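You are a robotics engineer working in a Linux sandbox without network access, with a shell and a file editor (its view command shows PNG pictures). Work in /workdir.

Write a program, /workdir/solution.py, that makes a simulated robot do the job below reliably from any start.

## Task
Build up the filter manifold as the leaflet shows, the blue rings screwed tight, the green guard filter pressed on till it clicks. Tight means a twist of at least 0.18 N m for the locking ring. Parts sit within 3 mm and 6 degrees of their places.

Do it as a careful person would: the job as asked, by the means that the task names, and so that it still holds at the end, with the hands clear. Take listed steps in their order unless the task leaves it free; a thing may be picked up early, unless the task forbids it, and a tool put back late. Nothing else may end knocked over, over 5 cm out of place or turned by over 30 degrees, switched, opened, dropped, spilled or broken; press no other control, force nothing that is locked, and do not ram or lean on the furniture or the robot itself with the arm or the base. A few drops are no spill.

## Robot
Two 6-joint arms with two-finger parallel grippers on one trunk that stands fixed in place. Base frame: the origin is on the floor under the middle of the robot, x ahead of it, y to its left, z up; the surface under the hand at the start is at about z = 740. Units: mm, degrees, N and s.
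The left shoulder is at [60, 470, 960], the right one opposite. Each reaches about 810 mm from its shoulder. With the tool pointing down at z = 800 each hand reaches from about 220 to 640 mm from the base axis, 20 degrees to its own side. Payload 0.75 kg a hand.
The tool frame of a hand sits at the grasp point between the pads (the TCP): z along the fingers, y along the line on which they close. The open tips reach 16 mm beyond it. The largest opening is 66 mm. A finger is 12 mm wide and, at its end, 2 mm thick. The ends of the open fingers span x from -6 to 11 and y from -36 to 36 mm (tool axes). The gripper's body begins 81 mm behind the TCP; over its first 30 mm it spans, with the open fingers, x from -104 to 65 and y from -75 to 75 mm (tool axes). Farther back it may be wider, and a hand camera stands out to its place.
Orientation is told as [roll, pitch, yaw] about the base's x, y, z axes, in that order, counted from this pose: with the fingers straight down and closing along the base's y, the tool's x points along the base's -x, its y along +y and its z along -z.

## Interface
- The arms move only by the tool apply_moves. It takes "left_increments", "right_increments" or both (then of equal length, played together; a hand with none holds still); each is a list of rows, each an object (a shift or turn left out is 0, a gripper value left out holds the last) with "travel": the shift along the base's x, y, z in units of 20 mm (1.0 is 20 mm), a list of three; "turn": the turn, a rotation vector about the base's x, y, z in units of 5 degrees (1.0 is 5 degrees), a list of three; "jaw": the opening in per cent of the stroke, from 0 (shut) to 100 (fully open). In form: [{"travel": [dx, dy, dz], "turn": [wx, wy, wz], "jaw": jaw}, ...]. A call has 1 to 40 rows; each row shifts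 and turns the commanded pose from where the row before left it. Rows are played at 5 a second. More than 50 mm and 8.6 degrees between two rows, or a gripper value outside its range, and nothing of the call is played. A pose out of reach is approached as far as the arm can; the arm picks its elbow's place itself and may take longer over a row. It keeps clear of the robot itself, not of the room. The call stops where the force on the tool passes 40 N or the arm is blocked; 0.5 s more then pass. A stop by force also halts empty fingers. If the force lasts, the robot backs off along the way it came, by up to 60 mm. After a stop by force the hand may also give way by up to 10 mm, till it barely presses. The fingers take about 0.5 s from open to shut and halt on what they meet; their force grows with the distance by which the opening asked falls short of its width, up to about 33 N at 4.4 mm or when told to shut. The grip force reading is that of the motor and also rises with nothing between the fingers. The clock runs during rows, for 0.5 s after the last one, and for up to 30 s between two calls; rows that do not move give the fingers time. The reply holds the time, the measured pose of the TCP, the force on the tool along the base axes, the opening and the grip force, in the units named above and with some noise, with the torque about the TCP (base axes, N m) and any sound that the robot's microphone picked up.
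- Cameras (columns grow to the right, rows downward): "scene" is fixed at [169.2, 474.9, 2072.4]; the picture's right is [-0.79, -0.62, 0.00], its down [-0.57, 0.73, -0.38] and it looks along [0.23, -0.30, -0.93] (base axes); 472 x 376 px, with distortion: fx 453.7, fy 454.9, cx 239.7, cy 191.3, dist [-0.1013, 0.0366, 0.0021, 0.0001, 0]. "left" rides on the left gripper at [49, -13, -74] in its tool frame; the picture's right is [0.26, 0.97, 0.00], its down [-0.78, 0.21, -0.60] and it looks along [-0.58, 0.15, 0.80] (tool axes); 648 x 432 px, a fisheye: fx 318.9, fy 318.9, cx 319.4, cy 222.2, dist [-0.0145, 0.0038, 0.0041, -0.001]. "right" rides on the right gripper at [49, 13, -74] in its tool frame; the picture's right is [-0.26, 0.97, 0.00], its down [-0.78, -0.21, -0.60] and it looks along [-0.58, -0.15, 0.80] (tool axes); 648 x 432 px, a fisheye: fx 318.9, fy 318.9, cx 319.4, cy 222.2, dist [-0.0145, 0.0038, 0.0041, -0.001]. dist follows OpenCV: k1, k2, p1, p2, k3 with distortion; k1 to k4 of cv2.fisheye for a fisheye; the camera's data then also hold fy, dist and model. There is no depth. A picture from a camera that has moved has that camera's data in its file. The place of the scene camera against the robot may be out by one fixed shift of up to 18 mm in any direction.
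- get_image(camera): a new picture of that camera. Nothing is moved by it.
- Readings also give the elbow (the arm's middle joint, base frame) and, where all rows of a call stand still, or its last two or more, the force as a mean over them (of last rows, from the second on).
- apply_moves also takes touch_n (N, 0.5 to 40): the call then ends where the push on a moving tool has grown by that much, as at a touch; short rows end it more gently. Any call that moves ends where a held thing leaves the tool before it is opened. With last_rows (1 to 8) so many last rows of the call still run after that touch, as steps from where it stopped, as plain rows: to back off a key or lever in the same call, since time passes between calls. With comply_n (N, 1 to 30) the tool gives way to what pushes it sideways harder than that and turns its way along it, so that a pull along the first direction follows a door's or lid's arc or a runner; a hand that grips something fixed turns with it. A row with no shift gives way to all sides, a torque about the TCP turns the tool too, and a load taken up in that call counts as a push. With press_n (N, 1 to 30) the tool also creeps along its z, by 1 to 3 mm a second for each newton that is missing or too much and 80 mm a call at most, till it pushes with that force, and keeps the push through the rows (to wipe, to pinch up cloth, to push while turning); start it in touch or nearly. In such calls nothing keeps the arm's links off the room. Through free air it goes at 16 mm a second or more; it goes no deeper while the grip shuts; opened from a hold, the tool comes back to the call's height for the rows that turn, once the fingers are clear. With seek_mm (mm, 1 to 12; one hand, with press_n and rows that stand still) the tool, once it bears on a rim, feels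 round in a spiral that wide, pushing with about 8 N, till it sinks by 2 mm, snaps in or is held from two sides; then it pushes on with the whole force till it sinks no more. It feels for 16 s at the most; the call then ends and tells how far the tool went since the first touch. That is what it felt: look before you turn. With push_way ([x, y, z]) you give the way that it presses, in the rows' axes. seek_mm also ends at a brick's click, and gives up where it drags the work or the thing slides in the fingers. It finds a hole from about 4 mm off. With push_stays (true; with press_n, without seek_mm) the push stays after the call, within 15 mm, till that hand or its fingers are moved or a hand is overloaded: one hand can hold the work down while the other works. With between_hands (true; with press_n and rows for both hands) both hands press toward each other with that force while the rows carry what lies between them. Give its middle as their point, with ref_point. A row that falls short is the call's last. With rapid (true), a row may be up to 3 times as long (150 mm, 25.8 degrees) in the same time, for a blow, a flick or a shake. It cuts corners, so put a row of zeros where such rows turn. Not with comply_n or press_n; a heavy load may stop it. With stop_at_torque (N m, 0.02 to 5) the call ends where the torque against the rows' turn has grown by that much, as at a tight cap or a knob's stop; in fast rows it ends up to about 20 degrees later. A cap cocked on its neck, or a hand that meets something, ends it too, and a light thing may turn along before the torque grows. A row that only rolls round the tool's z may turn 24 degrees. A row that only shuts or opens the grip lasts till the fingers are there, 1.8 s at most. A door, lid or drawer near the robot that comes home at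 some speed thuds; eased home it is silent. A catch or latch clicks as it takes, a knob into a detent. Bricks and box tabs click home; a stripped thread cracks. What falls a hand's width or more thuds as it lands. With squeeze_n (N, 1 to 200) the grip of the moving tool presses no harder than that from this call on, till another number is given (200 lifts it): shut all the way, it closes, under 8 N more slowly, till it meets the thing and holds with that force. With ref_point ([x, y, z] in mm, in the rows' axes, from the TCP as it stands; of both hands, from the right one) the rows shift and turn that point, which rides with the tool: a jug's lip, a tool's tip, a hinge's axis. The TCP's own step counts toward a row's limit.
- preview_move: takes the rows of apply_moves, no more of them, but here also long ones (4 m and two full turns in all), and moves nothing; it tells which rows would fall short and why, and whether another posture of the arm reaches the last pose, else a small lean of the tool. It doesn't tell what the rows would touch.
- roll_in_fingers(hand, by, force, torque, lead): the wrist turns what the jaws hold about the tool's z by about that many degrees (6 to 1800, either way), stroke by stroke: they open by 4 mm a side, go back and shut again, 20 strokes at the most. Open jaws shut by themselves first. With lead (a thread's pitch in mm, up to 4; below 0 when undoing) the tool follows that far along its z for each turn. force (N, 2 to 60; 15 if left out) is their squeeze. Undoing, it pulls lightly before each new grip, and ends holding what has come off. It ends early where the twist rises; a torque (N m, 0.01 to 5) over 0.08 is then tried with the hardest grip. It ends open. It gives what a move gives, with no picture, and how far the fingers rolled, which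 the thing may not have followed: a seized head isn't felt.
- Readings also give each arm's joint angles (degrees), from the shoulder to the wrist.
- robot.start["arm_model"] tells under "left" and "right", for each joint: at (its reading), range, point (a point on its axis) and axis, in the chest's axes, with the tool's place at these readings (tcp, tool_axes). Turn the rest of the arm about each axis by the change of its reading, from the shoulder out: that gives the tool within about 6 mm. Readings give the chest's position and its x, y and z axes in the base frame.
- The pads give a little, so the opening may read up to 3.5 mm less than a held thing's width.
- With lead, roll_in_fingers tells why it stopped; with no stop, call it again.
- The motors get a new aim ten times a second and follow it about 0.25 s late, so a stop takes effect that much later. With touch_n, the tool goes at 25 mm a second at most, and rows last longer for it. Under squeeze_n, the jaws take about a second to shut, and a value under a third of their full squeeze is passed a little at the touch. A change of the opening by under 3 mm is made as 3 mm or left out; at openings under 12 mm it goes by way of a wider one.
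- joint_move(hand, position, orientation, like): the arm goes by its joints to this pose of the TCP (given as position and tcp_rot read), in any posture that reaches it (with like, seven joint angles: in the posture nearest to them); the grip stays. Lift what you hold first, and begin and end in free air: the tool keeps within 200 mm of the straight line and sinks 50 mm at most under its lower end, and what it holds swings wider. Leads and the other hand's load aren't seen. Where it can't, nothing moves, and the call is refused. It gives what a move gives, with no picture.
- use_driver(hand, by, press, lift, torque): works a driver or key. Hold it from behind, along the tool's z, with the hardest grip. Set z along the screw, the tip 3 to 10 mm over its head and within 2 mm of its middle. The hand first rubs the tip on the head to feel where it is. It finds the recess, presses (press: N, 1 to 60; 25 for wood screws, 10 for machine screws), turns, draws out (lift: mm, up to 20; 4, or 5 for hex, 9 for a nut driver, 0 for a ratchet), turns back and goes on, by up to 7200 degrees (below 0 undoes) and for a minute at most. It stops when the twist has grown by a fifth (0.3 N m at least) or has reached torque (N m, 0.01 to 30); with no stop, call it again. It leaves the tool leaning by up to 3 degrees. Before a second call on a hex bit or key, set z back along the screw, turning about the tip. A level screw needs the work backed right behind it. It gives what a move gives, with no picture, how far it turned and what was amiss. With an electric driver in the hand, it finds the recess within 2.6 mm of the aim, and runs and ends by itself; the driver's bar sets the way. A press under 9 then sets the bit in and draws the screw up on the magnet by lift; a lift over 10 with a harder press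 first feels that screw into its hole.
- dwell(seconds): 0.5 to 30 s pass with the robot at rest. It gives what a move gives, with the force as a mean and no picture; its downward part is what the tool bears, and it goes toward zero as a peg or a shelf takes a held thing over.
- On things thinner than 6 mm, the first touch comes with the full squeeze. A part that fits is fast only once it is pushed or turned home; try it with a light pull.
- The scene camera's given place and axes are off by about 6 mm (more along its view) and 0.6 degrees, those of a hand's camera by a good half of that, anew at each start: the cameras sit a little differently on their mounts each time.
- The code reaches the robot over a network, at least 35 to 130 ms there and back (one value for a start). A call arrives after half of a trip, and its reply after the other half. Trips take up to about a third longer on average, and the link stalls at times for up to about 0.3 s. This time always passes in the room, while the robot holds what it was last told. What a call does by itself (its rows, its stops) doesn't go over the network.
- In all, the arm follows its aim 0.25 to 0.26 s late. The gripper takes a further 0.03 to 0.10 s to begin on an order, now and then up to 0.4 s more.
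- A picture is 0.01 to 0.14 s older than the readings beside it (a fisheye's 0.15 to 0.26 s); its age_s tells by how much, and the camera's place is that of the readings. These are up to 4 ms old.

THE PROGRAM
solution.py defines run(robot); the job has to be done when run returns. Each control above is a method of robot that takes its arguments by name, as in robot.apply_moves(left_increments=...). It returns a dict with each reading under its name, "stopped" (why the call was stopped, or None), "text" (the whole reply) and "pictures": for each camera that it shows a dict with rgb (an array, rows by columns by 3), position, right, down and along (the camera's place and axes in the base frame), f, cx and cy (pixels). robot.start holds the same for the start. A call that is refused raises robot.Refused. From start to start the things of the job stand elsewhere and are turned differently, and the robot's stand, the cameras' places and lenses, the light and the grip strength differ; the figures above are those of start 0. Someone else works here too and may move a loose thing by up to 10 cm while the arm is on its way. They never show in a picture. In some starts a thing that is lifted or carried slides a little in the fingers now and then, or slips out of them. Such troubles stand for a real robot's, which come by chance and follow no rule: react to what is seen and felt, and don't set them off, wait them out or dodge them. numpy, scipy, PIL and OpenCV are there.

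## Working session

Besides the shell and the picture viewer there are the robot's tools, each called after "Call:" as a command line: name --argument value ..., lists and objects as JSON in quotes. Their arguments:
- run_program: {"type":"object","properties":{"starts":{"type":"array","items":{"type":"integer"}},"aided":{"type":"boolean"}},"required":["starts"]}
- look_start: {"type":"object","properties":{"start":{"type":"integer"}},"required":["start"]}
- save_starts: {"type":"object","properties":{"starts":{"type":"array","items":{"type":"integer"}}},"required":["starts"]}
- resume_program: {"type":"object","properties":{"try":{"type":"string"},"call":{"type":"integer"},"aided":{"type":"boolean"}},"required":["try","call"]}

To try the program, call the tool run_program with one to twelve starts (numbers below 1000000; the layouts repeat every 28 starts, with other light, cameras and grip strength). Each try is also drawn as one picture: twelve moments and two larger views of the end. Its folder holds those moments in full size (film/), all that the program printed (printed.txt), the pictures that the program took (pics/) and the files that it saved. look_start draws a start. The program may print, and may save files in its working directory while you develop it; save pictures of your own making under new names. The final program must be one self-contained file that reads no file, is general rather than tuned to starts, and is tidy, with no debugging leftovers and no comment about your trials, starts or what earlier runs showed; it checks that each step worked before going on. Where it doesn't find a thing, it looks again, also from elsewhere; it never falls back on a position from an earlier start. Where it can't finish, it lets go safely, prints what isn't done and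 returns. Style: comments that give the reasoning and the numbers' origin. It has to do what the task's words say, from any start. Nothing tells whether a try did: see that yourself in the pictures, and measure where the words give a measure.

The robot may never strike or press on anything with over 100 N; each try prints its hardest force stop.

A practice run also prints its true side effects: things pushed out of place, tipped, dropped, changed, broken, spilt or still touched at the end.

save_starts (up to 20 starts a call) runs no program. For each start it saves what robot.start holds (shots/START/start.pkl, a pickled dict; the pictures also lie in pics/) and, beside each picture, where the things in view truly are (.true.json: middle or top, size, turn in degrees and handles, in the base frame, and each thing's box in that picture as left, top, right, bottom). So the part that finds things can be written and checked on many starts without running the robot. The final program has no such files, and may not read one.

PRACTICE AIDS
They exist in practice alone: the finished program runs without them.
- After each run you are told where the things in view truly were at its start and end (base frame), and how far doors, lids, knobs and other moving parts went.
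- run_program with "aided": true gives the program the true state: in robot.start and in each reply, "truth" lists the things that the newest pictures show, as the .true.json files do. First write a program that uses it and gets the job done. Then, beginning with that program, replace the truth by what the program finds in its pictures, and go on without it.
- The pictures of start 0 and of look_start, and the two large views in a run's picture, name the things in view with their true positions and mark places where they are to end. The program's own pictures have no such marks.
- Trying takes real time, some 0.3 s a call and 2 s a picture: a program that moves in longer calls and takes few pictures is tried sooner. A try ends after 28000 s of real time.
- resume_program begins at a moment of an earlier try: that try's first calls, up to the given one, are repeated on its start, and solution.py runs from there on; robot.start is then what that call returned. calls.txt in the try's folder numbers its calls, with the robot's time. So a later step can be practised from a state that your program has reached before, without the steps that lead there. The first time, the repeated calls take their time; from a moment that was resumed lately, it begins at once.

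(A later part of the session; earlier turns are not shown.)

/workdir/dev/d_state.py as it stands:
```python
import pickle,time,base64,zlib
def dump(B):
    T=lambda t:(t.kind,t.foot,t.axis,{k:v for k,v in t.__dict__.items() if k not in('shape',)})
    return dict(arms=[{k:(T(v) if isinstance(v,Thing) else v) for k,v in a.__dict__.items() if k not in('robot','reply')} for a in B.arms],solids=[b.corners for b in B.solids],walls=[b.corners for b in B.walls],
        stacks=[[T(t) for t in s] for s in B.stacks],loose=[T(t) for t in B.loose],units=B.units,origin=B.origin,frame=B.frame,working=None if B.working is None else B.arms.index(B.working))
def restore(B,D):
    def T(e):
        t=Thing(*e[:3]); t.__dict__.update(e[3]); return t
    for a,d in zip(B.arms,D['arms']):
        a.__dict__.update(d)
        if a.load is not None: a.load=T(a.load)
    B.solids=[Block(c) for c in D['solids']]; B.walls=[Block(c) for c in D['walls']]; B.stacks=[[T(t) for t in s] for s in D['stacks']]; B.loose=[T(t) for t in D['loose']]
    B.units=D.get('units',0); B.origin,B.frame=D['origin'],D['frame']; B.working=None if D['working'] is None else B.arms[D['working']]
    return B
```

```bash
cd /workdir; wc -c runs/034_start40/printed.txt; cut -c1-700 runs/034_start40/printed.txt | head -150
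```

```text
7814 runs/034_start40/printed.txt
== DONE survey  call 51 t 98.0 cpu 43
 odd head [673.7 264.7 758.9] [8.9 0.3 4.6] 0.71
PORT 1
== DONE make_way  call 51 t 98.0 cpu 43
== DONE make_way  call 51 t 98.0 cpu 43
WAY funnel [ 658.6 -140.2  770.7] 0.70 0.70
== DONE make_way  call 51 t 98.0 cpu 43
WAY funnel [543.7 132.9 770.7] 0.43 inf
PLAN funnel left [543.7 132.9 770.7] slant 7 cost 9.5 level 1 [270.  80. 771.] [0. 0. 1.]
hover [-0.4  0.6  1. ] deg 0.4 0.79
(-2.4 -1.1 7.9|0)(-4.3 -1.1 0.3|0)(-1.3 -0.6 -0.2|-1)shut [-0.7  0.8  0.5] 42.00
inspect [-0.3 -0.3  0.6] deg 0.2 [0.79 0.63] w 42.00
inspect [-0.2 -0.1 -0.1] deg 0.1 [0.79 0.79] w 42.00
(-0.5 -1.6 8.6|0)(-0.7 -1.6 5.1|0)(-0.7 -1.6 1.4|0)(-0.8 -1.6 -0.4|0)(-0.8 -1.6 5.6|0)(-0.4 -2.0 4.0|1)(-1.2 -2.2 1.6|0)(-1.1 -2.0 -0.3|0)left [-22.5  -8.3   0. ] 0.11
trying again: the funnel did not stay where it was put
HUNT [funnel]
hunted []
== DONE make_way  call 123 t 231.9 cpu 51
WAY funnel [595.6 -68.3 770.8] 1.12 1.47
== DONE make_way  call 123 t 231.9 cpu 51
WAY lid [ 496.3 -178.1  752.6] 0.31 0.31
== DONE make_way  call 123 t 231.9 cpu 51
== DONE make_way  call 123 t 231.9 cpu 51
== DONE make_way  call 123 t 231.9 cpu 51
WAY head [604.  365.7 772.8] 0.39 0.39
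== DONE make_way  call 123 t 231.9 cpu 52
WAY head [523.5 367.9 772.8] 0.31 0.31
== DONE make_way  call 123 t 231.9 cpu 52
WAY frit [365.1  25.4 757.2] 0.50 0.50
== DONE make_way  call 123 t 231.9 cpu 53
WAY frit [365.1 165.7 757. ] 0.56 0.57
== DONE make_way  call 123 t 231.9 cpu 54
WAY frit [365.1  95.6 757.1] 0.51 0.51
== DONE make_way  call 123 t 231.9 cpu 55
WAY head [673.7 264.7 758.9] 1.10 1.10
== DONE make_way  call 123 t 231.9 cpu 55
WAY funnel [596.1 -68.5 771.1] 1.10 1.41
== DONE make_way  call 123 t 231.9 cpu 55
PLAN guard left [447.7 114.3 764.8] slant 30 cost 3.2 [490.5 -64.7 740. ]
hover [-0.5 -0.2  0.5] deg 0.3 0.75
(0.2 -0.1 7.5|0)(0.1 -0.4 3.8|0)(-0.2 0.1 1.0|0)shut [ 0.5 -0.3  0.8] 42.00
inspect [-0.1 -0.7 -0.4] deg 0.9 [0.55 0.54] w 42.00
inspect [ 0.5  0.2 -0.1] deg 0.5 [0.56 0.56] w 42.00
 sight nipple [-0.4  0.4 -0.5] deg 0.0 0.67 62
(-0.0 1.6 8.2|0)(1.3 0.7 8.9|5)(-0.3 0.5 1.8|0)(-0.1 0.5 1.9|1)(0.4 0.1 2.1|4)(1.4 0.0 1.6|7)(-0.3 -0.0 -1.1|0)(-0.3 -0.0 4.9|0)(-0.3 -0.1 4.6|2)(-0.0 0.2 4.3|4)(-0.1 0.1 3.3|4)(-0.9 -0.4 1.6|0)(-1.4 -0.3 -0.7|0)(-1.3 -0.4 10.2|1)(-0.8 -0.4 11.4|6)(-0.5 -0.2 4.2|15)(-0.2 0.3 2.7|24)(0.1 0.0 2.5|34)(-0.6 -0.1 2.0|44)(0.1 -0.1 2.1|54)(0.3 -0.3 2.4|2)end [-1.5  0.9  2.4] {'None'}
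inspect [-1.  -0.3  0.3] deg 1.6 [0.60 0.56] w 42.00
 sight nipple [ 0.4 -0.7 -0.1] deg 0.0 0.73 62
(0.3 -2.4 11.9|0)(1.1 -0.2 11.6|4)(1.0 -0.3 7.4|5)(-0.5 -0.4 1.3|0)(-0.7 -0.3 -0.1|0)(-0.7 -0.1 -0.2|-0)(-0.6 -0.1 -0.3|-0)(-0.6 -0.1 5.7|-0)(-0.2 -0.1 4.8|2)(0.7 -0.1 4.6|4)(1.2 -0.0 4.6|6)(1.3 0.0 3.5|6)(1.2 -0.2 0.1|0)(0.2 -0.5 -4.9|0)(-0.1 -0.2 5.9|1)(-0.1 -0.2 5.9|4)(0.2 -0.0 2.3|13)(-1.7 -0.4 2.0|23)(-0.3 -0.0 2.0|33)(-0.3 0.1 1.9|43)(-0.5 -0.2 1.2|53)end [-2.2  1.7  1.2] {'snap', 'None'}
 sight nipple [ 0.2 -0.6  0.1] deg 0.0 0.37 10
PLACED guard [-1.3  1.1  1. ] deg 0.9 0.79
== DONE fetch guard call 181 t 305.6 cpu 56
PLAN bung left [355.8 313.7 753.9] slant 0 cost 0.9 [490.2  95.5 740.1]
hover [-0.1 -0.2 -0.4] deg 0.1 0.83
(-4.1 2.2 9.0|0)(-5.6 1.5 3.2|0)(-2.9 -0.2 0.5|0)(0.1 -0.5 0.1|-0)shut [ 1.2 -0.8  0.5] 37.00
trying again: the fingers did not get the bung right
HUNT [bung]
hunted []
PLAN bung left [356.5 312.8 754.4] slant 0 cost 0.9 [490.2  95.5 740.1]
hover [-0.4  0.4 -0.7] deg 0.3 0.81
(-1.6 2.2 7.3|0)(-1.9 2.1 4.1|0)(-3.4 0.6 0.0|0)(-3.4 0.0 -1.5|0)(0.5 -0.2 -1.7|-0)shut [ 0.4 -1.2 -1.3] 37.00
trying again: the fingers did not get the bung right
HUNT [bung]
hunted []
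PLAN bung left [355.3 311.9 754.3] slant 0 cost 0.9 [490.2  95.5 740.1]
hover [ 0.5  0.2 -0.4] deg 0.3 0.82
(-1.3 -1.5 8.7|0)(-1.9 -0.2 4.7|0)(-2.2 -0.2 0.7|0)(-3.3 -0.3 -1.3|0)(-0.6 -0.2 -0.8|0)shut [ 0.1  0.5 -0.2] 37.20
inspect [-2.3  0.5  2.4] deg 3.4 [0.40 0.42] w 37.20
inspect [0.2 0.1 0.2] deg 0.9 [0.50 0.50] w 37.20
 sight cup [-0.1  0.3  0.2] deg 0.0 0.64 75
(2.4 0.9 14.8|0)(0.4 0.8 12.0|1)(1.8 0.0 11.7|5)(-0.7 0.1 3.8|0)(0.2 -0.3 2.5|1)(0.3 -0.6 2.6|3)(0.2 -0.8 -0.0|4)(0.2 -0.8 6.0|4)(1.2 -0.8 6.1|7)(1.0 -1.0 4.5|6)(-1.6 -0.9 0.6|0)(-2.6 -0.9 0.1|-0)(-2.6 -0.9 0.2|-0)(-0.4 -0.8 5.3|5)(0.5 -0.9 7.3|7)(-1.7 -0.8 3.1|0)(-4.1 -0.6 0.6|0)(-4.1 -0.8 0.7|0)(0.1 -3.4 8.0|7)(2.4 -3.2 11.1|11)(0.8 0.7 7.4|0)(-4.4 1.1 0.8|0)(-4.6 0.5 0.9|0)(1.5 -5.3 10.5|10)(3.4 -2.9 10.9|10)(0.1 2.0 3.8|0)(-3.4 2.3 -0.7|0)(-2.5 0.5 19.0|5)(0.4 1.7 9.1|16)(0.5 1.0 5.6|17)(0.2 -0.3 3.6|20)end [0.6 3.1 3.6] {'None'}
 sight cup [0.1 2.  0. ] deg 0.0 0.42 8
PLACED bung [ 1.  -0.4 -0.3] deg 5.3 0.83
trying again: the bung sits askew
PLAN bung left [448.6 322.5 753.7] slant 0 cost 1.4 [490.2  97.8 740.3]
hover [-1.4  0.6 -0.3] deg 0.2 0.82
(0.2 1.6 9.8|0)(0.1 1.0 5.5|0)(-0.2 0.2 1.3|0)(-1.1 0.2 -0.6|0)shut [-0.1  0.2 -0.5] 37.20
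inspect [-3.1  0.3  2.3] deg 2.4 [0.38 0.47] w 37.20
inspect [-0.4  0.1  0.2] deg 0.5 [0.45 0.45] w 37.20
 sight cup [1.5 0.3 0. ] deg 0.0 0.42 8
(0.7 -0.2 10.1|0)(-0.0 -0.1 7.7|2)(0.4 -0.1 7.6|6)(1.3 -0.1 7.6|11)(1.8 0.0 7.5|16)(2.1 -0.8 6.9|21)(2.8 -0.9 6.1|24)(3.0 -0.9 6.1|28)(3.5 -0.9 5.8|34)(4.0 -0.8 4.4|36)(3.9 -0.8 3.5|38)(3.6 -1.0 2.4|40)(2.5 -0.9 2.5|40)(0.9 -0.8 2.6|40)(0.7 -0.7 2.7|42)(0.7 -0.7 8.7|42)(0.6 -0.7 7.6|42)(-1.0 -0.7 7.3|41)(-1.6 -0.5 7.2|41)(-1.7 -0.6 7.1|41)(-1.2 -0.8 6.6|41)(-0.7 -0.7 6.1|40)(-0.6 -0.7 5.9|40)(-1.4 -0.6 5.8|40)(-1.5 -0.8 5.9|40)(-1.5 -0.8 5.7|40)(-0.5 -0.7 4.8|39)(-0.5 -0.7 4.9|39)(-4.0 -0.5 4.3|38)(-4.3 -0.5 4.2|38)(-3.4 -0.5 3.7|38)(-3.3 -0.5 -0.2|0)(-4.1 -0.5 12.4|0)(-4.1 -0.4 12.5|4)(0.3 -0.3 5.0|11)(0.1 -0.0 4.9|16)(0.2 0.0 4.7|21)end [-3.1  1.6  4.7] {'None'}
 sight cup [0.4 0.2 0. ] deg 0.0 0.23 10
PLACED bung [ 0.7 -1.5  1.9] deg 9.0 0.42
trying again: the bung sits askew
PLAN bung left [535.7 287.6 753.5] slant 0 cost 1.7 [491.7  98.1 740.4]
hover [-0.5 -0.3 -0.4] deg 1.2 0.80
(-2.3 -0.2 8.8|0)(-4.6 -0.4 1.7|0)(-2.4 -0.3 0.7|-1)(-0.3 -0.5 0.5|-1)shut [ 0.9 -0.8  1.2] 36.70
trying again: the fingers did not get the bung right
HUNT [bung]
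hunted []
PLAN bung left [535.  286.1 754.3] slant 0 cost 1.7 [491.7  98.1 740.4]
hover [ 0.5  0.7 -0.9] deg 1.7 0.77
(-2.0 3.1 10.3|0)(-3.5 0.5 4.1|0)(-3.0 0.6 -1.7|0)(0.3 -0.4 -1.2|1)shut [ 0.6 -1.1 -0.8] 36.70
trying again: the fingers did not get the bung right
HUNT [bung]
hunted []
PLAN bung left [535.5 286.3 754.4] slant 0 cost 1.7 [491.7  98.1 740.4]
hover [-0.3  0.2 -1. ] deg 1.4 0.78
(-0.9 -0.2 7.9|0)(-0.7 -0.3 4.8|1)(-0.5 0.0 1.0|0)shut [-0.2  0.2  0.2] 36.50
trying again: the fingers did not get the bung right
HUNT [bung]
hunted []
PLAN bung left [534.7 285.5 754.9] slant 0 cost 1.7 [491.7  98.1 740.4]
hover [ 0.2  0.4 -1.3] deg 1.0 0.79
(-2.5 2.1 6.9|0)(-4.3 1.3 1.5|0)(-1.9 0.4 0.3|0)(-0.2 0.4 0.0|-0)shut [-0.3  0.5  0.3] 36.50
trying again: the fingers did not get the bung right
HUNT [bung]
hunted []
PLAN bung left [534.2 286.1 753.9] slant 0 cost 1.7 [491.7  98.1 740.4]
hover [ 0.1  0.1 -0.6] deg 1.3 0.79
(-1.9 1.3 7.5|0)(-3.7 0.6 1.0|0)(-2.1 0.7 0.3|-1)(-0.6 0.6 0.1|-1)shut [0.7 0.4 0.5] 36.50
trying again: the fingers did not get the bung right
HUNT [bung]
hunted []
PLAN bung left [534.7 286.  753.6] slant 0 cost 1.7 [491.7  98.1 740.4]
hover [ 1.2 -0.5 -0.6] deg 0.7 0.77
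(-1.8 2.7 8.4|0)(-3.1 0.1 3.4|0)(-3.8 -0.0 -1.8|0)(-0.2 -0.2 -2.1|-0)(1.0 -0.4 9.9|0)(0.5 -0.3 6.1|0)(-0.2 -0.3 1.3|0)(0.0 -0.3 1.0|1)shut [-0.4 -0.3  0.1] 36.50
trying again: the fingers did not get the bung right
HUNT [bung]
hunted []
PLAN bung left [534.7 285.8 753.4] slant 0 cost 1.7 [491.7  98.1 740.4]
hover [ 0.3  0.2 -0.3] deg 0.7 0.78
(-2.2 2.8 7.9|0)(-4.2 1.1 1.1|0)(-1.3 0.0 -0.2|0)shut [-0.9  0.3  0.3] 36.50
trying again: the fingers did not get the bung right
END [['cup'], ['cup'], ['cup'], ['nipple', 'guard']] 670.7
```

```bash
cd /workdir; grep -v "DONE make_way" runs/034_start33/printed.txt | cut -c1-900 | head -130
```

```text
== DONE survey  call 51 t 97.5 cpu 27
 odd frit [267.1  80.9 755.9] [-0.9 -4.7  8.8] 0.74
PORT 2
WAY funnel [311.1  78.9 770.9] 0.31 0.77
WAY funnel [516.2 -65.6 770.7] 0.32 0.32
WAY funnel [ 338.6 -192.5  771. ] 0.31 0.31
WAY frit [267.6  24.5 757.2] 0.58 0.58
WAY head [346.5 252.9 773.3] 0.31 0.31
WAY head [568.4 193.7 772.8] 0.33 0.33
WAY frit [267.1  80.9 755.9] 12.82 12.82
WAY head [457.3  45.7 773.1] 0.31 1.48
WAY frit [267.5 164.8 757.2] 0.56 0.56
PLAN guard right [ 455.5 -217.9  764.7] slant 0 cost 0.6 [392.7 -65.6 740. ]
hover [0.  0.2 0.2] deg 1.2 0.70
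(-3.0 -0.1 6.3|0)(-4.9 0.0 -0.2|0)(-1.2 0.0 -0.6|-0)shut [-0.7 -0.6 -0.1] 42.10
inspect [ 0.1 -0.6 -0.2] deg 0.8 [0.64 0.67] w 42.10
inspect [ 0.5  0.5 -0.1] deg 1.4 [0.64 0.64] w 42.10
 sight nipple [0. 0. 0.] deg 0.0 0.00 0
(-0.4 -0.3 8.6|0)(-1.0 -0.3 4.7|0)(-1.1 -0.0 0.7|0)(-1.1 0.1 0.1|-1)(-1.5 0.2 -1.4|0)(-0.9 -0.0 -2.1|-1)(-1.0 -0.1 8.9|0)(-1.6 -0.3 4.9|0)(-1.5 -0.2 0.9|0)(-1.1 -0.2 -1.4|0)(0.3 0.2 -2.3|-1)(-1.4 0.1 7.0|0)(-1.1 0.3 2.6|0)(-1.6 0.3 -0.2|0)(-0.9 0.2 -0.8|-1)(-0.6 0.2 -0.7|-1)(-0.6 0.2 5.3|-1)(-0.1 0.2 3.9|1)(0.2 0.3 1.5|0)(0.2 0.4 1.3|2)(0.2 0.5 -0.2|2)(0.2 0.5 8.9|2)(0.2 0.7 4.3|0)(0.3 0.4 3.8|2)(0.4 0.4 3.4|3)(-0.1 0.2 1.1|7)(0.1 -0.1 0.2|11)end [-0.1  0.6  0.2] {'snap', 'None'}
 sight nipple [0. 0. 0.] deg 0.0 0.00 0
PLACED guard [0.7 0.7 0.2] deg 2.7 0.74
== DONE fetch guard call 93 t 161.8 cpu 36
WAY frit [267.1  80.9 755.9] 12.82 12.82
PLAN bung left [337.1 547.7 753.7] slant 0 cost 0.8 [392.5 194.7 740.2]
hover [ 0.5  1.  -0.1] deg 1.2 0.82
(1.0 1.9 9.5|0)(0.1 1.4 5.6|0)(-0.7 0.3 1.0|0)shut [-1.3 -0.4  0.5] 36.70
trying again: the fingers did not get the bung right
HUNT [bung]
hunted []
PLAN bung left [337.4 547.3 755.1] slant 0 cost 0.8 [392.5 194.7 740.2]
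hover [-0.1  1.  -1. ] deg 1.3 0.79
(-0.9 0.2 8.9|0)(-0.9 0.1 4.5|0)(-1.3 -0.0 0.9|0)shut [-1. -0.  1.] 37.40
inspect [-4.  -0.2  2.9] deg 4.0 [0.37 0.44] w 36.70
inspect [0.3 0.1 0.3] deg 1.3 [0.38 0.37] w 36.70
 sight cup [-0.7  0.4 -0. ] deg 0.0 0.49 81
(-0.1 1.3 8.4|0)(0.8 1.0 5.2|0)(-0.3 -0.5 2.1|0)(-0.2 -0.6 1.0|0)(-0.2 -0.6 7.0|0)(-0.3 -0.5 2.9|0)(-0.6 -0.6 0.0|0)(-0.6 -0.6 13.3|0)(0.2 -0.3 12.6|3)(5.9 2.6 4.8|9)(1.8 0.4 2.1|9)(0.4 -0.0 1.8|12)end [ 8.2 -3.1  1.8] {'None'}
 sight cup [0.4 0.  0. ] deg 0.0 0.54 14
PLACED bung [ 4.9 -0.9  1.9] deg 4.2 0.52
trying again: the bung sits askew
PLAN bung left [396.1 193.8 802.1] slant 0 cost 1.4 [392.1 195.1 740.2]
hover [-0.3  0.3  0. ] deg 1.4 0.50
(-2.2 0.9 9.8|0)(-3.1 0.7 3.8|0)(-3.6 0.8 0.1|0)(-0.6 0.7 -0.6|-1)shut [0.1 0.6 0.1] 37.80
inspect [0.5 0.2 1.4] deg 2.4 [0.35 0.39] w 37.10
inspect [-0.2  0.1  0. ] deg 0.5 [0.36 0.35] w 37.10
 sight cup [-0.1  0.2  0.1] deg 0.0 0.60 94
(-1.1 0.5 11.0|0)(-1.2 0.6 6.0|0)(-0.8 0.5 1.5|0)(-0.7 0.5 0.4|-0)(-0.7 0.5 6.4|-0)(0.2 0.1 3.3|0)(-0.2 0.3 1.1|0)(0.4 0.4 -0.2|1)(0.4 0.4 13.1|1)(1.2 -0.1 9.3|0)(2.7 0.2 7.7|2)(3.3 1.0 3.7|0)(3.4 1.1 2.9|1)(3.6 1.0 1.7|2)(3.2 0.9 0.6|3)(1.9 0.8 -1.5|0)(-0.0 0.1 -3.8|0)(-0.1 0.0 -3.8|3)(-0.1 0.0 -3.8|6)end [ 1.9 -0.3 -3.8] {'None'}
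 sight cup [ 0.1 -0.4  0. ] deg 0.0 0.54 19
PLACED bung [ 1.  -0.5 -1.5] deg 0.1 0.77
== DONE fetch bung call 165 t 257.0 cpu 42
WAY frit [267.1  80.9 755.9] 12.82 12.82
PLAN head left [346.5 252.9 773.3] slant 0 cost 0.6 [392.1 195.  740.3]
hover [ 0.9 -0.1 -1.4] deg 1.2 0.66
(-0.7 0.9 9.5|0)(-0.6 1.0 5.4|0)(-0.4 0.3 1.5|0)(-1.0 -0.1 0.1|0)shut [-0.5  0.6  0.3] 49.00
inspect [ 2.7 -0.4 -1.3] deg 2.0 [0.62 0.64] w 49.00
inspect [ 0.3  0.2 -0.5] deg 0.2 [0.62 0.62] w 49.00
 sight bung [ 0.7 -0.1 -0.5] deg 0.0 0.67 63
(3.2 1.2 14.3|0)(0.3 1.0 9.6|0)(0.1 0.5 6.9|1)(0.5 0.4 3.0|0)(0.1 0.0 1.0|0)(0.1 0.0 7.0|0)(-0.0 -1.2 3.4|0)(0.2 -0.8 2.1|1)(0.2 -0.6 1.8|2)(0.0 -0.3 1.4|4)(-0.5 -0.3 -5.0|0)(-0.3 -0.4 23.7|-0)(-0.6 -0.2 21.2|1)(-0.1 -0.4 17.3|0)(0.0 -0.3 12.8|0)(0.4 -0.4 9.6|0)(0.1 -0.2 6.0|0)(0.1 -0.3 3.0|0)(0.4 -0.3 2.9|2)(1.1 -0.4 2.8|4)(0.5 0.1 0.8|5)end [ 1.1 -1.3  0.8] {'None'}
 sight bung [0. 0. 0.] deg 0.0 0.00 0
PLACED head [-1.2 -0.2  0.3] deg 1.6 0.70
== DONE fetch head call 200 t 296.2 cpu 45
PLAN frit left [267.5 164.8 757.2] slant 0 cost 4.9 [392.1 195.  740.3]
hover [-0.9  0.3 -0.8] deg 0.2 0.62
(-2.5 -0.2 7.7|0)(-4.1 -0.4 1.9|0)(-3.6 -0.6 1.0|-1)(-0.2 -0.4 0.7|-1)shut [-1.8 -1.   1.2] 34.20
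inspect [-0.5 -0.1  1.8] deg 3.8 [0.73 0.57] w 34.20
inspect [ 0.8 -0.  -1.8] deg 1.4 [0.67 0.57] w 34.20
 sight head [-0.3 -0.5  0. ] deg 1.5 0.63 110
(-1.3 0.9 10.0|0)(0.3 0.6 9.7|4)(0.7 -0.2 7.4|7)(0.5 -0.1 5.0|9)(0.2 -0.2 2.9|10)(0.3 -0.3 2.4|12)(0.3 -0.5 1.0|0)(0.3 -0.4 6.5|0)(0.3 -0.5 2.9|0)(0.4 -0.5 1.4|0)(0.8 -0.3 1.3|2) sight head [-0.1 -0.9 -0.3] deg 1.6 0.68 154
PLACED frit [ 0.4  0.2 -0.3] deg 2.4 0.85
== DONE fetch frit call 225 t 327.7 cpu 48
PLAN funnel left [311.1  78.9 770.9] slant 0 cost 0.6 [392.1 195.  740.3]
hover [-1.   0.   0.7] deg 0.2 0.82
(-1.0 1.3 7.0|0)(-1.0 1.1 2.7|0)(-1.1 1.1 2.3|-0)(-1.7 1.1 1.0|0)(-2.3 0.7 -0.4|0)(-0.6 -0.4 -1.0|-1)shut [-0.8 -0.6 -0.6] 41.80
inspect [ 0.  -0.   0.1] deg 0.4 [0.72 0.72] w 41.80
inspect [ 0.2 -0.5  0.2] deg 0.2 [0.77 0.77] w 41.80
 sight head [ 0.6  0.3 -0.4] deg 1.3 0.57 66
 sight frit [0. 0. 0.] deg 0.8 0.00 0
(0.9 -0.9 11.7|0)(-0.0 -0.8 6.9|0)(0.4 -0.8 5.2|2)(0.4 -0.9 2.2|0)(-0.2 0.3 1.7|-0)(-0.3 0.4 1.2|0)(-0.2 0.4 6.7|0)(-0.0 0.6 3.9|0)(0.3 1.1 2.6|1)(0.9 1.7 2.1|2) sight head [0.5 0.2 0.1] deg 0.9 0.52 80
 sight frit [-0.4 -0.4 -0.4] deg 0.9 0.61 23
PLACED funnel [-1.   0.   1.4] deg 0.8 0.79
== DONE fetch funnel call 251 t 357.6 cpu 50
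PLAN ring left [427.5 336.2 748.7] slant 0 cost 1.7 [392.1 195.  740.3]
hover [1.1 0.5 0. ] deg 0.6 0.73
(-2.2 0.9 7.5|0)(-3.2 0.3 1.8|0)(-3.8 0.4 0.9|-1)(-0.7 0.2 0.2|-2)shut [ 1.3 -0.7  0.6] 57.20
inspect [-0.4 -0.1 -0.3] deg 1.0 [0.57 0.57] w 57.20
inspect [-0.3 -0.1 -0.3] deg 0.2 [0.53 0.53] w 57.20
 sight head [ 0.6 -0.2 -0. ] deg 0.7 0.51 55
 sight frit [ 0.3 -0.3 -0. ] deg 0.9 0.60 14
 sight funnel [ 0.2 -0.3  0.1] deg 0.3 0.75 100
(-0.9 0.6 8.5|0)(-1.1 0.9 4.6|0)(-0.7 0.8 1.3|0)(-0.8 0.7 1.1|-0)(-0.7 0.3 0.6|-1)(-0.7 -0.1 -0.4|-2)(-0.7 -0.1 5.6|-2)(0.2 -0.3 2.9|0)(1.5 -0.5 2.1|1)(1.4 -0.6 0.6|2)(0.4 -0.7 -1.6|0)(-0.3 -1.6 51.6|0)(-0.1 -1.6 47.1|0)(-0.1 -1.6 43.7|0)(-0.6 -1.3 39.6|0)(-0.3 -0.7 35.8|0)(-0.4 -1.0 32.2|0)(0.2 -0.3 28.0|0)(-0.0 0.0 23.8|0)(-0.2 -0.0 20.7|1)(0.6 -0.1 16.0|0)(0.4 -0.2 11.6|0)(0.3 -0.2 8.1|0)(0.0 -0.2 4.0|0)(0.0 0.5 3.0|1)(0.1 0.6 2.9|3)(0.3 0.7 2.8|5)end [0.6 0.4 0.8] {'None'}
 sight head [ 0.1 -0.2 -0.2] deg 0.5 0.57 36
 sight frit [0.7 0.1 0.7] deg 0.8 0.66 26
 sight funnel [-1.6 -0.1  0. ] deg 1.0 0.79 100
PLACED ring [-0.7  0.3  1.8] deg 1.9 0.72
== DONE fetch ring call 291 t 400.6 cpu 52
STROKES left slant 1 120.00 5.05
hover [-0.1 -0.  -0.2] deg 0.1 0.73
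(-2.4 -2.3 9.7|0)(-2.4 -1.0 4.5|0)(-2.0 -0.2 -0.7|0)(-2.0 0.1 -2.0|0)(0.6 0.3 -2.3|-0)(0.2 0.1 6.8|0)(0.3 0.1 3.4|0)(0.6 -0.2 0.8|0) stroke [ 1.  -1.1  0.9] 57.20 [-0.6  1.6 -0. ] [-3.9  2.5 10.4] [-0.13 -0.44 0.05]
 stroke [-3.2 -0.  -5.3] 57.60 [-1.1  2.6 -6.3] [-3.4  3.8 10.6] [-0.12 -0.54 0.04]
 stroke [-3.5 -1.5 -4.9] 58.00 [-0.8  4.1 -5.6] [-5.1  5.5 12.9] [-0.08 -0.37 0.03]
 stroke [-2.8 -0.7 -5. ] 56.90 [ 0.5  3.7 -5. ] [-3.   3.8 10.3] [-0.07 -0.35 0.04]
 stroke [-3.5 -1.5 -6.9] 57.20 [-0.9  6.1 -7.3] [-2.4  5.1  8.4] [-0.06 -0.40 0.05]
 stroke [-3.4 -1.9 -4.3] 58.00 [ 0.1  5.8 -5.4] [-3.4  3.5 12.8] [0.06 -0.30 -0.01]
GONE 2.92 0.65 0.36 [393.9 194.6 843.6] [391.7 192.9 849.8]
== DONE run_down  call 333 t 500.2 cpu 53
STROKES left slant 0 120.00 4.35
hover [0.1 0.7 0.2] deg 0.6 0.48
(-1.1 -1.8 10.4|0)(-0.2 -0.6 6.5|0)(-0.3 -0.4 1.9|0)(-0.4 -0.4 0.9|0)shut [-0.5  0.2  1.2] 57.60
inspect [-0.1 -0.7 -1.5] deg 0.2 [0.40 0.53] w 57.60
MEET 330.00 8 5.60 7.42 7.50
inspect [-0.1  0.4  0.2] deg 0.3 [0.44 0.52] w 57.60
holder sees [ 0.4 -0.9 -0.4] 0.67
holder sees [-0.2 -0.1  0.3] 0.61
holder shut [-1.2 -0.4  0.7] 48.60
[0.08 -0.02][0.09 0.02][0.04 -0.00][0.05 -0.00][0.06 0.03][0.17 0.12][0.39 0.31]inspect [-0.7  0.2 -0.3] deg 0.3 [0.49 0.37] w 57.60
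inspect [-0.3 -0.5 -0.1] deg 0.4 [0.45 0.45] w 57.60
 sight bung [-0.   0.5  0. ] deg 0.0 0.52 32
(-0.4 -0.9 11.3|0)(0.1 -0.7 6.3|0)(-0.9 -0.7 2.6|0)(-1.6 -0.8 1.4|0)(-1.7 -0.9 0.3|-1)(-2.4 0.3 -1.6|0)(1.1 -1.1 8.7|0)(4.7 -1.2 8.6|4)(2.9 0.3 3.4|0)(0.8 0.3 0.1|0)(0.4 0.3 -0.4|-1)(0.4 0.3 5.6|-1)(1.1 0.3 4.0|1)(0.3 0.2 2.4|1)(0.6 0.4 1.9|3)(-0.6 0.3 -1.5|0)(-0.6 0.3 26.5|0)(-0.1 0.4 23.2|0)(0.2 0.7 17.6|0)(0.5 0.4 14.2|0)(-0.2 0.5 10.1|0)(-0.4 0.1 6.5|0)(-0.3 0.3 3.6|0)(-0.1 0.4 3.1|1)(0.1 0.0 2.8|3)(0.2 0.0 0.8|5)end [ 0.3 -0.1  0.8] {'None'}
 sight bung [0. 0. 0.] deg 0.0 0.00 0
PLACED unit [ 0.6 -0.8  0.8] deg 0.5 0.50
== DONE tighten  call 395 t 579.8 cpu 54
PLAN lid left [ 278.7 -111.9  752.6] slant 15 cost 3.2 [392.1 195.  740.3]
hover [-1.1  0.3 -0.2] deg 0.2 0.79
(-1.1 1.9 7.4|0)(-1.0 0.5 4.2|0)(-0.5 0.6 1.2|0)shut [ 1.1 -0.8  1.7] 12.20
inspect [-1.   0.4  0.1] deg 1.0 [0.47 0.53] w 12.20
inspect [ 0.1 -0.9  0. ] deg 2.0 [0.49 0.49] w 12.20
 sight unit [-0.9 -0.2  0.3] deg 0.7 0.54 150
(0.9 1.7 11.6|0)(-0.2 1.9 8.4|0)(0.1 0.5 4.4|0)(0.2 0.2 1.3|0)(0.3 -0.2 0.7|0)(0.3 -0.2 6.7|0)(-0.7 -0.4 2.8|0)(-0.0 -0.4 1.3|0)(0.0 -0.5 -0.5|0)(0.0 -0.4 5.5|0)(-0.3 -0.3 2.4|0)(-0.1 -0.3 1.7|1)(1.4 -0.5 1.9|3)end [ 0.8 -1.3 -0.1] {'None'}
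 sight unit [ 1.  -0.2  0.2] deg 0.5 0.64 112
PLACED lid [ 0.5 -0.9 -0.5] deg 2.1 0.57
== DONE fetch lid call 420 t 611.5 cpu 56
```

```bash
cd /workdir; grep -v "DONE make_way" runs/034_start36/printed.txt | cut -c1-700 | head -70; ls runs/034_start36 | head -50; cat dev/lib.py
```

```text
== DONE survey  call 51 t 95.0 cpu 38
 odd head [543.8   7.3 773.1] [  0.  -0. -10.] 0.70
 odd head [651.5 296.8 772.5] [  0.2  -0.1 -10. ] 0.66
PORT 0
WAY funnel [ 455.8 -285.5  771.2] 0.31 0.31
WAY funnel [ 363.1 -255.9  771. ] 0.31 0.31
WAY funnel [ 492.5 -169.5  770.9] 0.31 0.31
WAY lid [ 333.3 -140.2  752.5] 0.31 0.31
WAY frit [265.6  96.7 756.6] 0.64 0.69
WAY frit [267.6  26.8 756.7] 0.58 0.58
WAY head [412.6 336.5 772.6] 0.31 0.31
WAY frit [265.2 167.  756.7] 0.56 0.60
WAY head [543.8   7.3 773.1] 1.06 1.23
WAY head [651.5 296.8 772.5] 0.93 0.34
PLAN guard right [469.9 -91.4 764.7] slant 7 cost 0.7 [391.9 -62.5 740. ]
hover [-0.4  0.4  0. ] deg 0.7 0.71
(-1.1 -1.4 8.6|0)(-0.2 -0.8 4.3|0)(1.1 0.1 1.3|0)(2.8 0.1 1.4|1)(0.0 0.1 -2.0|0)shut [ 0.2  0.2 -2.1] 42.00
inspect [ 0.2  0.5 -0.5] deg 0.5 [0.66 0.66] w 42.00
inspect [-0.3 -0.3 -0.2] deg 0.2 [0.64 0.64] w 42.00
 sight nipple [-0.   0.4  0.1] deg 0.0 0.78 52
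(0.0 1.3 4.3|0)(-0.4 0.4 1.2|0)(-0.4 0.4 7.2|0)(-0.9 0.4 1.7|0)(-1.1 0.4 0.2|1)(-1.1 0.4 9.3|1)(-0.9 0.4 4.4|0)(-0.7 0.4 3.6|1)(-0.2 0.3 3.6|3)(-0.0 -0.1 1.4|7)(0.0 -0.1 1.4|13)(-0.2 -0.0 0.5|18)end [-0.3 -0.3  0.5] {'None', 'snap'}
 sight nipple [0. 0. 0.] deg 0.0 0.00 0
PLACED guard [-1.1  0.2  0.2] deg 1.3 0.74
== DONE fetch guard call 78 t 155.4 cpu 46
PLAN bung left [444.6 121.7 753.5] slant 7 cost 1.1 [391.3  -2.4 740.1]
hover [ 0.7  0.3 -0.5] deg 0.4 0.80
(-3.5 -0.9 6.3|0)(-1.0 -0.2 3.0|0)(2.0 0.2 0.2|0)(2.3 0.7 -0.2|-0)(-0.7 1.0 -2.7|0)(0.6 2.5 7.9|0)(0.7 -0.1 4.8|1)(0.8 0.1 1.8|0)(-0.2 -0.3 0.5|0)shut [-0.7  0.2  0.2] 37.10
inspect [-1.2 -0.   1.5] deg 1.5 [0.45 0.44] w 37.10
inspect [-0.2 -0.1  0. ] deg 0.6 [0.49 0.49] w 37.10
 sight cup [0.1 0.9 0.1] deg 0.0 0.64 101
(-0.5 0.5 9.7|0)(0.8 0.9 8.8|3)(-0.7 -0.2 4.1|0)(-0.3 -0.4 3.5|2)(0.2 -0.4 3.5|5)(2.1 -0.2 3.8|9)(2.1 -0.2 9.8|9)(-1.5 -0.3 2.2|0)(-3.2 -0.3 1.0|-1)(-3.3 -0.3 1.0|-1)(-3.6 -1.1 1.2|-1)(0.4 -1.1 7.6|5)(0.6 -0.9 7.9|6)(-3.7 -0.0 1.0|0)(-4.1 0.1 1.1|0)(-4.7 -1.9 1.1|0)(0.9 -2.4 10.3|9)(2.9 0.1 12.0|11)(-1.6 3.6 4.8|0)(-4.3 3.0 1.0|0)(-5.0 -4.0 1.4|0)(1.9 -4.6 11.2|10)(4.2 1.5 11.4|10)(-2.2 4.6 2.1|0)(-6.8 4.3 1.3|-1)inspect [-0.2  0.  -0.3] deg 0.2 [0.49 0.47] w 37.10
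 sight cup [-0.4  0.8  0.1] deg 0.0 0.43 93
(-0.9 0.6 9.9|0)(0.2 0.5 6.6|0)(2.7 -0.4 6.2|4)(1.0 -0.6 0.5|0)(1.0 -0.6 6.5|0)(0.2 -0.3 2.8|0)(0.9 -0.4 2.5|2)(0.5 -0.7 0.4|0)(0.5 -0.7 13.7|0)(1.3 -0.6 12.0|2)(1.7 -0.5 9.5|4)(0.2 0.4 -0.6|6)(0.1 0.0 -2.5|10)(-0.0 -0.0 -2.5|15)end [ 1.1 -1.7 -2.5] {'None'}
 sight cup [ 0.4 -0.1  0.2] deg 0.0 0.56 20
PLACED bung [-0.6  0.6 -0.7] deg 1.5 0.79
== DONE fetch bung call 139 t 222.8 cpu 48
PLAN head left [412.6 336.5 772.6] slant 7 cost 0.7 [391.4  -0.8 740.4]
hover [ 1.4  0.8 -0.2] deg 1.3 0.72
(2.1 0.8 10.5|0)(4.9 1.0 8.8|2)(2.0 0.2 4.5|0)(0.6 0.2 1.3|0)(0.2 0.3 0.7|0)shut [0.1 0.1 1. ] 49.00
inspect [-0.4  0.  -1. ] deg 0.5 [0.64 0.64] w 49.00
inspect [-0.8 -0.4  0.4] deg 0.7 [0.66 0.66] w 49.00
 sight bung [-0.  -0.9 -0.3] deg 0.0 0.67 80
(0.3 1.3 9.0|0)(-0.1 0.2 4.1|0)(-0.1 0.1 2.7|1)(-1.3 0.2 -0.7|0)(-1.3 0.2 -0.6|0)(1.8 0.2 4.7|5)(2.2 0.2 3.1|7)(-0.8 -0.1 -3.4|0)(-2.4 -0.5 4.5|0)(-3.9 -0.4 -1.6|0)(1.9 -0.9 12.3|0)(2.5 -0.7 9.2|1)(-1.6 -0.9 -0.8|0)(-1.7 -0.9 -1.0|-0)(1.4 0.1 4.0|5)(2.3 0.8 3.1|7)(0.2 0.5 -1.8|0)(-1.0 -0.0 6.5|0)(-0.7 -0.2 2.5|0)(-0.9 -0.1 1.7|-1)(-1.4 -0.1 -0.7|0)(-1.4 -0.1 -0.9|-0)(-1.0 -0.1 -0.8|-0)(-0.6 -0.3 -1.0|-0)(-0.6 -0.3 5.0|-0)(-0.3 -0.3 2.5|0)(0.8 -0.2 2.6|2)(0.8 -0.2 0.9|0)(1.9 -0.2 0.7|2)(3.1 -0.4 0.6|4)(1.8 -0.5 -7.2|0)(1.8 -0.5 20.8|0)(1.6 -0.4 17.2|0)(1.6 -0.3 15.0|2)(1.7 -0.3 11.8|3)(1.7 -0.5 10.8|6)(0.2 0.2 5.9|13)end [ 0.9 -1.7  5.9] {'None'}
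inspect [ 1.8  0.  -0.5] deg 1.8 [0.66 0.68] w 49.00
 sight bung [-0.3  0.6 -0.3] deg 0.0 0.74 79
(-3.5 0.3 4.7|0)(-0.7 0.4 7.6|6)(-0.7 0.4 13.6|6)(0.5 0.4 12.9|7)(-0.1 0.4 11.4|0)(-0.7 -0.4 10.6|-1)(0.0 -2.4 11.5|0)(3.5 -2.5 17.3|6)(3.4 -2.4 17.6|6)(1.2 -1.0 12.8|0)(-2.6 -0.8 7.8|0)(-1.2 -5.2 9.8|2)(4.5 -5.0 18.6|11)(5.2 -1.5 20.0|12)(-0.4 0.4 10.5|0)(-4.7 0.0 5.6|0)(-4.2 -6.4 6.8|1)(5.8 -6.4 21.1|16)(6.6 1.1 21.3|16)(-0.7 4.1 8.2|0)(-6.0 3.1 5.9|0)inspect [0.2 0.2 0.1] deg 0.4 [0.68 0.69] w 49.00
 sight bung [ 0.5 -0.5  0.1] deg 0.0 0.74 73
(-1.0 -1.1 9.7|0)(1.6 -1.0 7.8|2)(1.1 -1.2 4.0|0)(-0.2 -1.3 -0.3|0)(-1.5 -0.0 -1.8|0)(-1.2 -0.5 6.7|0)(-1.0 -0.6 4.7|2)(-1.0 -0.3 0.5|0)(-1.3 -0.5 -2.4|0)(-0.8 -1.4 8.0|0)(0.2 -1.6 3.4|0)(2.0 1.5 2.6|2)(1.6 1.6 0.4|0)(0.8 1.2 -0.3|-1)(0.6 1.1 -0.5|-1)(-0.3 -0.6 -1.1|-1)(-0.3 -0.6 4.9|-1)(-1.5 -0.6 2.4|0)(-1.1 -0.7 1.9|1)(-0.4 -0.8 1.8|3)(0.0 -0.8 1.4|5)(-0.0 -0.7 0.1|5)(-0.3 -0.4 -1.5|0)(-0.3 -0.4 27.3|-0)(0.5 -0.5 27.0|3)(-1.7 0.5 0.4|7)end [-0.7  1.   0.4] {'None'}
 sight bung [-0.6  0.8  0. ] deg 0.0 0.39 17
PLACED head [-1.2  1.  -3. ] deg 0.9 0.73
trying again: the head sits askew
PLAN head left [390.2  -0.2 813.9] slant 7 cost 1.4 [391.4  -0.8 740.4]
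hover [ 0.6 -1.5  1.6] deg 0.4 0.71
(-0.8 0.7 5.7|0)(-0.0 0.7 3.3|2)(-1.2 0.9 -0.0|0)shut [-0.2  1.5  0.1] 49.00
inspect [-0.3  0.1 -1.7] deg 1.4 [0.68 0.59] w 49.00
inspect [-0.4 -0.4 -0.4] deg 0.3 [0.69 0.69] w 49.00
 sight bung [ 0.4 -0.7  0.4] deg 0.0 0.68 75
(-1.2 -0.0 7.4|0)(-1.8 -0.2 2.4|0)(-1.5 -0.2 2.2|-0)(-1.4 -0.1 -0.0|0)(-0.0 -0.5 -0.1|-0)(-0.0 -0.5 5.9|-0)(0.7 -0.5 4.3|1)(1.6 -0.3 3.4|2)(2.0 -0.3 3.0|4)(0.8 -0.3 -1.1|0)(-0.5 -0.3 25.7|0)(-0.9 -0.3 23.2|2)(0.1 -0.5 21.8|4)(-1.3 0.5 0.8|8)end [-0.7  0.9  0.8] {'None'}
 sight bung [-1.1  0.5  0. ] deg 0.0 0.35 15
PLACED head [-2.1  2.4 -0.7] deg 1.1 0.70
trying again: the head sits askew
PLAN head left [389.8   0.4 816.5] slant 7 cost 1.4 [391.4  -0.8 740.4]
hover [ 0.8 -1.  -0.1] deg 0.3 0.74
(-3.6 -1.1 7.5|0)(-3.0 -0.7 1.6|0)(0.2 -0.3 1.6|-0)(0.4 -0.3 1.6|1)(0.9 -0.6 0.6|3)shut [ 0.6 -1.5  0.9] 48.60
inspect [-3.4 -0.2 -0.9] deg 4.0 [0.70 0.69] w 48.60
inspect [-0.4 -0.1  0.4] deg 0.3 [0.72 0.72] w 48.60
 sight bung [-0.2 -0.3  0.1] deg 0.0 0.72 64
(-0.3 -0.5 6.8|0)(-1.9 -0.5 0.5|0)(-1.9 -0.5 0.6|0)(0.4 -0.6 5.8|5)(0.6 -0.9 2.7|6)(0.8 -0.3 2.1|6)(-0.9 -0.6 -0.4|0)(-0.9 -0.6 -0.4|-0)(-0.9 -0.5 0.8|1)(1.4 -0.4 5.3|6)(0.2 -0.3 -0.1|0)(0.2 -0.3 5.9|0)(1.0 -0.4 5.3|2)(-0.4 0.5 -0.4|0)(-0.4 0.5 27.6|0)(0.3 0.5 27.1|4)(0.3 0.1 8.0|15)end [ 0.8 -0.2  8. ] {'None'}
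inspect [-0.1  0.1  0.1] deg 0.1 [0.71 0.71] w 48.60
 sight bung [-0.3  1.1 -0. ] deg 0.0 0.73 61
calls.txt
ck_139.pkl
ck_328.pkl
ck_51.pkl
ck_78.pkl
film
film.png
pics
printed.txt
solution.py
v0054_guard_hover.jpg
v0062_guard_held.jpg
v0064_guard_over.jpg
v0078_guard_placed.jpg
v0081_bung_hover.jpg
v0094_bung_held.jpg
v0096_bung_over.jpg
v0123_bung_over.jpg
v0139_bung_placed.jpg
v0141_head_hover.jpg
v0149_head_held.jpg
v0151_head_over.jpg
v0192_head_over.jpg
v0215_head_over.jpg
v0246_head_placed.jpg
v0248_head_hover.jpg
v0254_head_held.jpg
v0256_head_over.jpg
v0273_head_placed.jpg
v0275_head_hover.jpg
v0283_head_held.jpg
v0285_head_over.jpg
v0303_head_over.jpg
v0328_head_placed.jpg
v0331_frit_hover.jpg
v0350_frit_held.jpg
import glob,pickle,time,sys,json,os
sys.path.insert(0,'/workdir/dev')
for f in sorted(glob.glob('/workdir/dev/src/[0-9]*.py')): exec(compile(open(f).read(),f,'exec'))
np.set_printoptions(precision=2,suppress=True,linewidth=200)
class Rb: pass
def load(path):
    st,L=pickle.load(open(path,'rb')); rb=Rb(); rb.start=st; arms={s:Arm(rb,s) for s in ('left','right')}; views=[]
    for s,rep,p in L: arms[s].read(rep); views.append(View(arms[s],p))
    return list(arms.values()),views
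def truth(k):
    T={}
    for f in glob.glob(f'/workdir/shots/{k%28}/pics/*.true.json'):
        for e in json.load(open(f))['things']: T[tuple(e['centre'])]=e
    return [(e['name'].split()[-1].replace('disc','frit'),np.array(e['centre']),e.get('tilt')) for e in T.values()]
def draw(v,things=(),s=1,blocks=(),flip=True):
    im=cv2.resize(v.rgb[...,::-1],None,fx=s,fy=s,interpolation=cv2.INTER_CUBIC)
    def dots(U,col):
        for u in U: cv2.circle(im,tuple(np.round(((u+.5)*s-.5)*16).astype(int)),10,col,-1,shift=4)
    for t in things:
        m=v.match(t,list(things)+list(blocks),2)
        if m: dots(v.project(m[0]),(0,255,255) if t.kind not in('lid','frit','funnel') else (255,0,255))
    for b in blocks:
        c=b.corners; on=np.abs(c@b.planes[:,:3].T+b.planes[:,3])<.05
        for i in range(len(c)):
            for j in range(i):
                if (on[i]&on[j]).sum()>=2:
                    X=np.linspace(c[i],c[j],int(np.linalg.norm(c[i]-c[j])/3)+2); X=X[v.shows(X)]; dots(v.project(X),(0,255,0))
    return im[::-1,::-1].copy() if flip else im
def sheet(ims,n,path='/tmp/a.png'):
    ims=list(ims); ims+=[ims[0]*0]*(-len(ims)%n); cv2.imwrite(path,np.vstack([np.hstack(ims[i:i+n]) for i in range(0,len(ims),n)]))
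def loadcal(k,name='cal'):
    arms,views=load(f'/workdir/runs/011_start{k}/log.pkl'); E,S=pickle.load(open(f'/tmp/{name}{k}.pkl','rb'))[:2]
    for a,(e,x) in zip(arms,E): a.error,a.expected=e,x
    for v,s in zip(views,S): v.slack=s; v.place()
    return arms,views
exec(open('/workdir/dev/d_state.py').read())
def bench(k,run='033'):
    d=f'/workdir/runs/{run}_start{k}/'; arms,views=load(d+'log.pkl'); E,S=pickle.load(open(d+'cal.pkl','rb'))
    B=restore(Bench(arms[0].robot),pickle.load(open(d+'ck_survey.pkl','rb'))[1]); m=dict(zip(arms,B.arms))
    for v,s in zip(views,S): v.arm=m[v.arm]; v.slack=s; v.place()
    return B,views
LOGS=[32,33,36,37,39,40,43,44,46,47,49,50]
```

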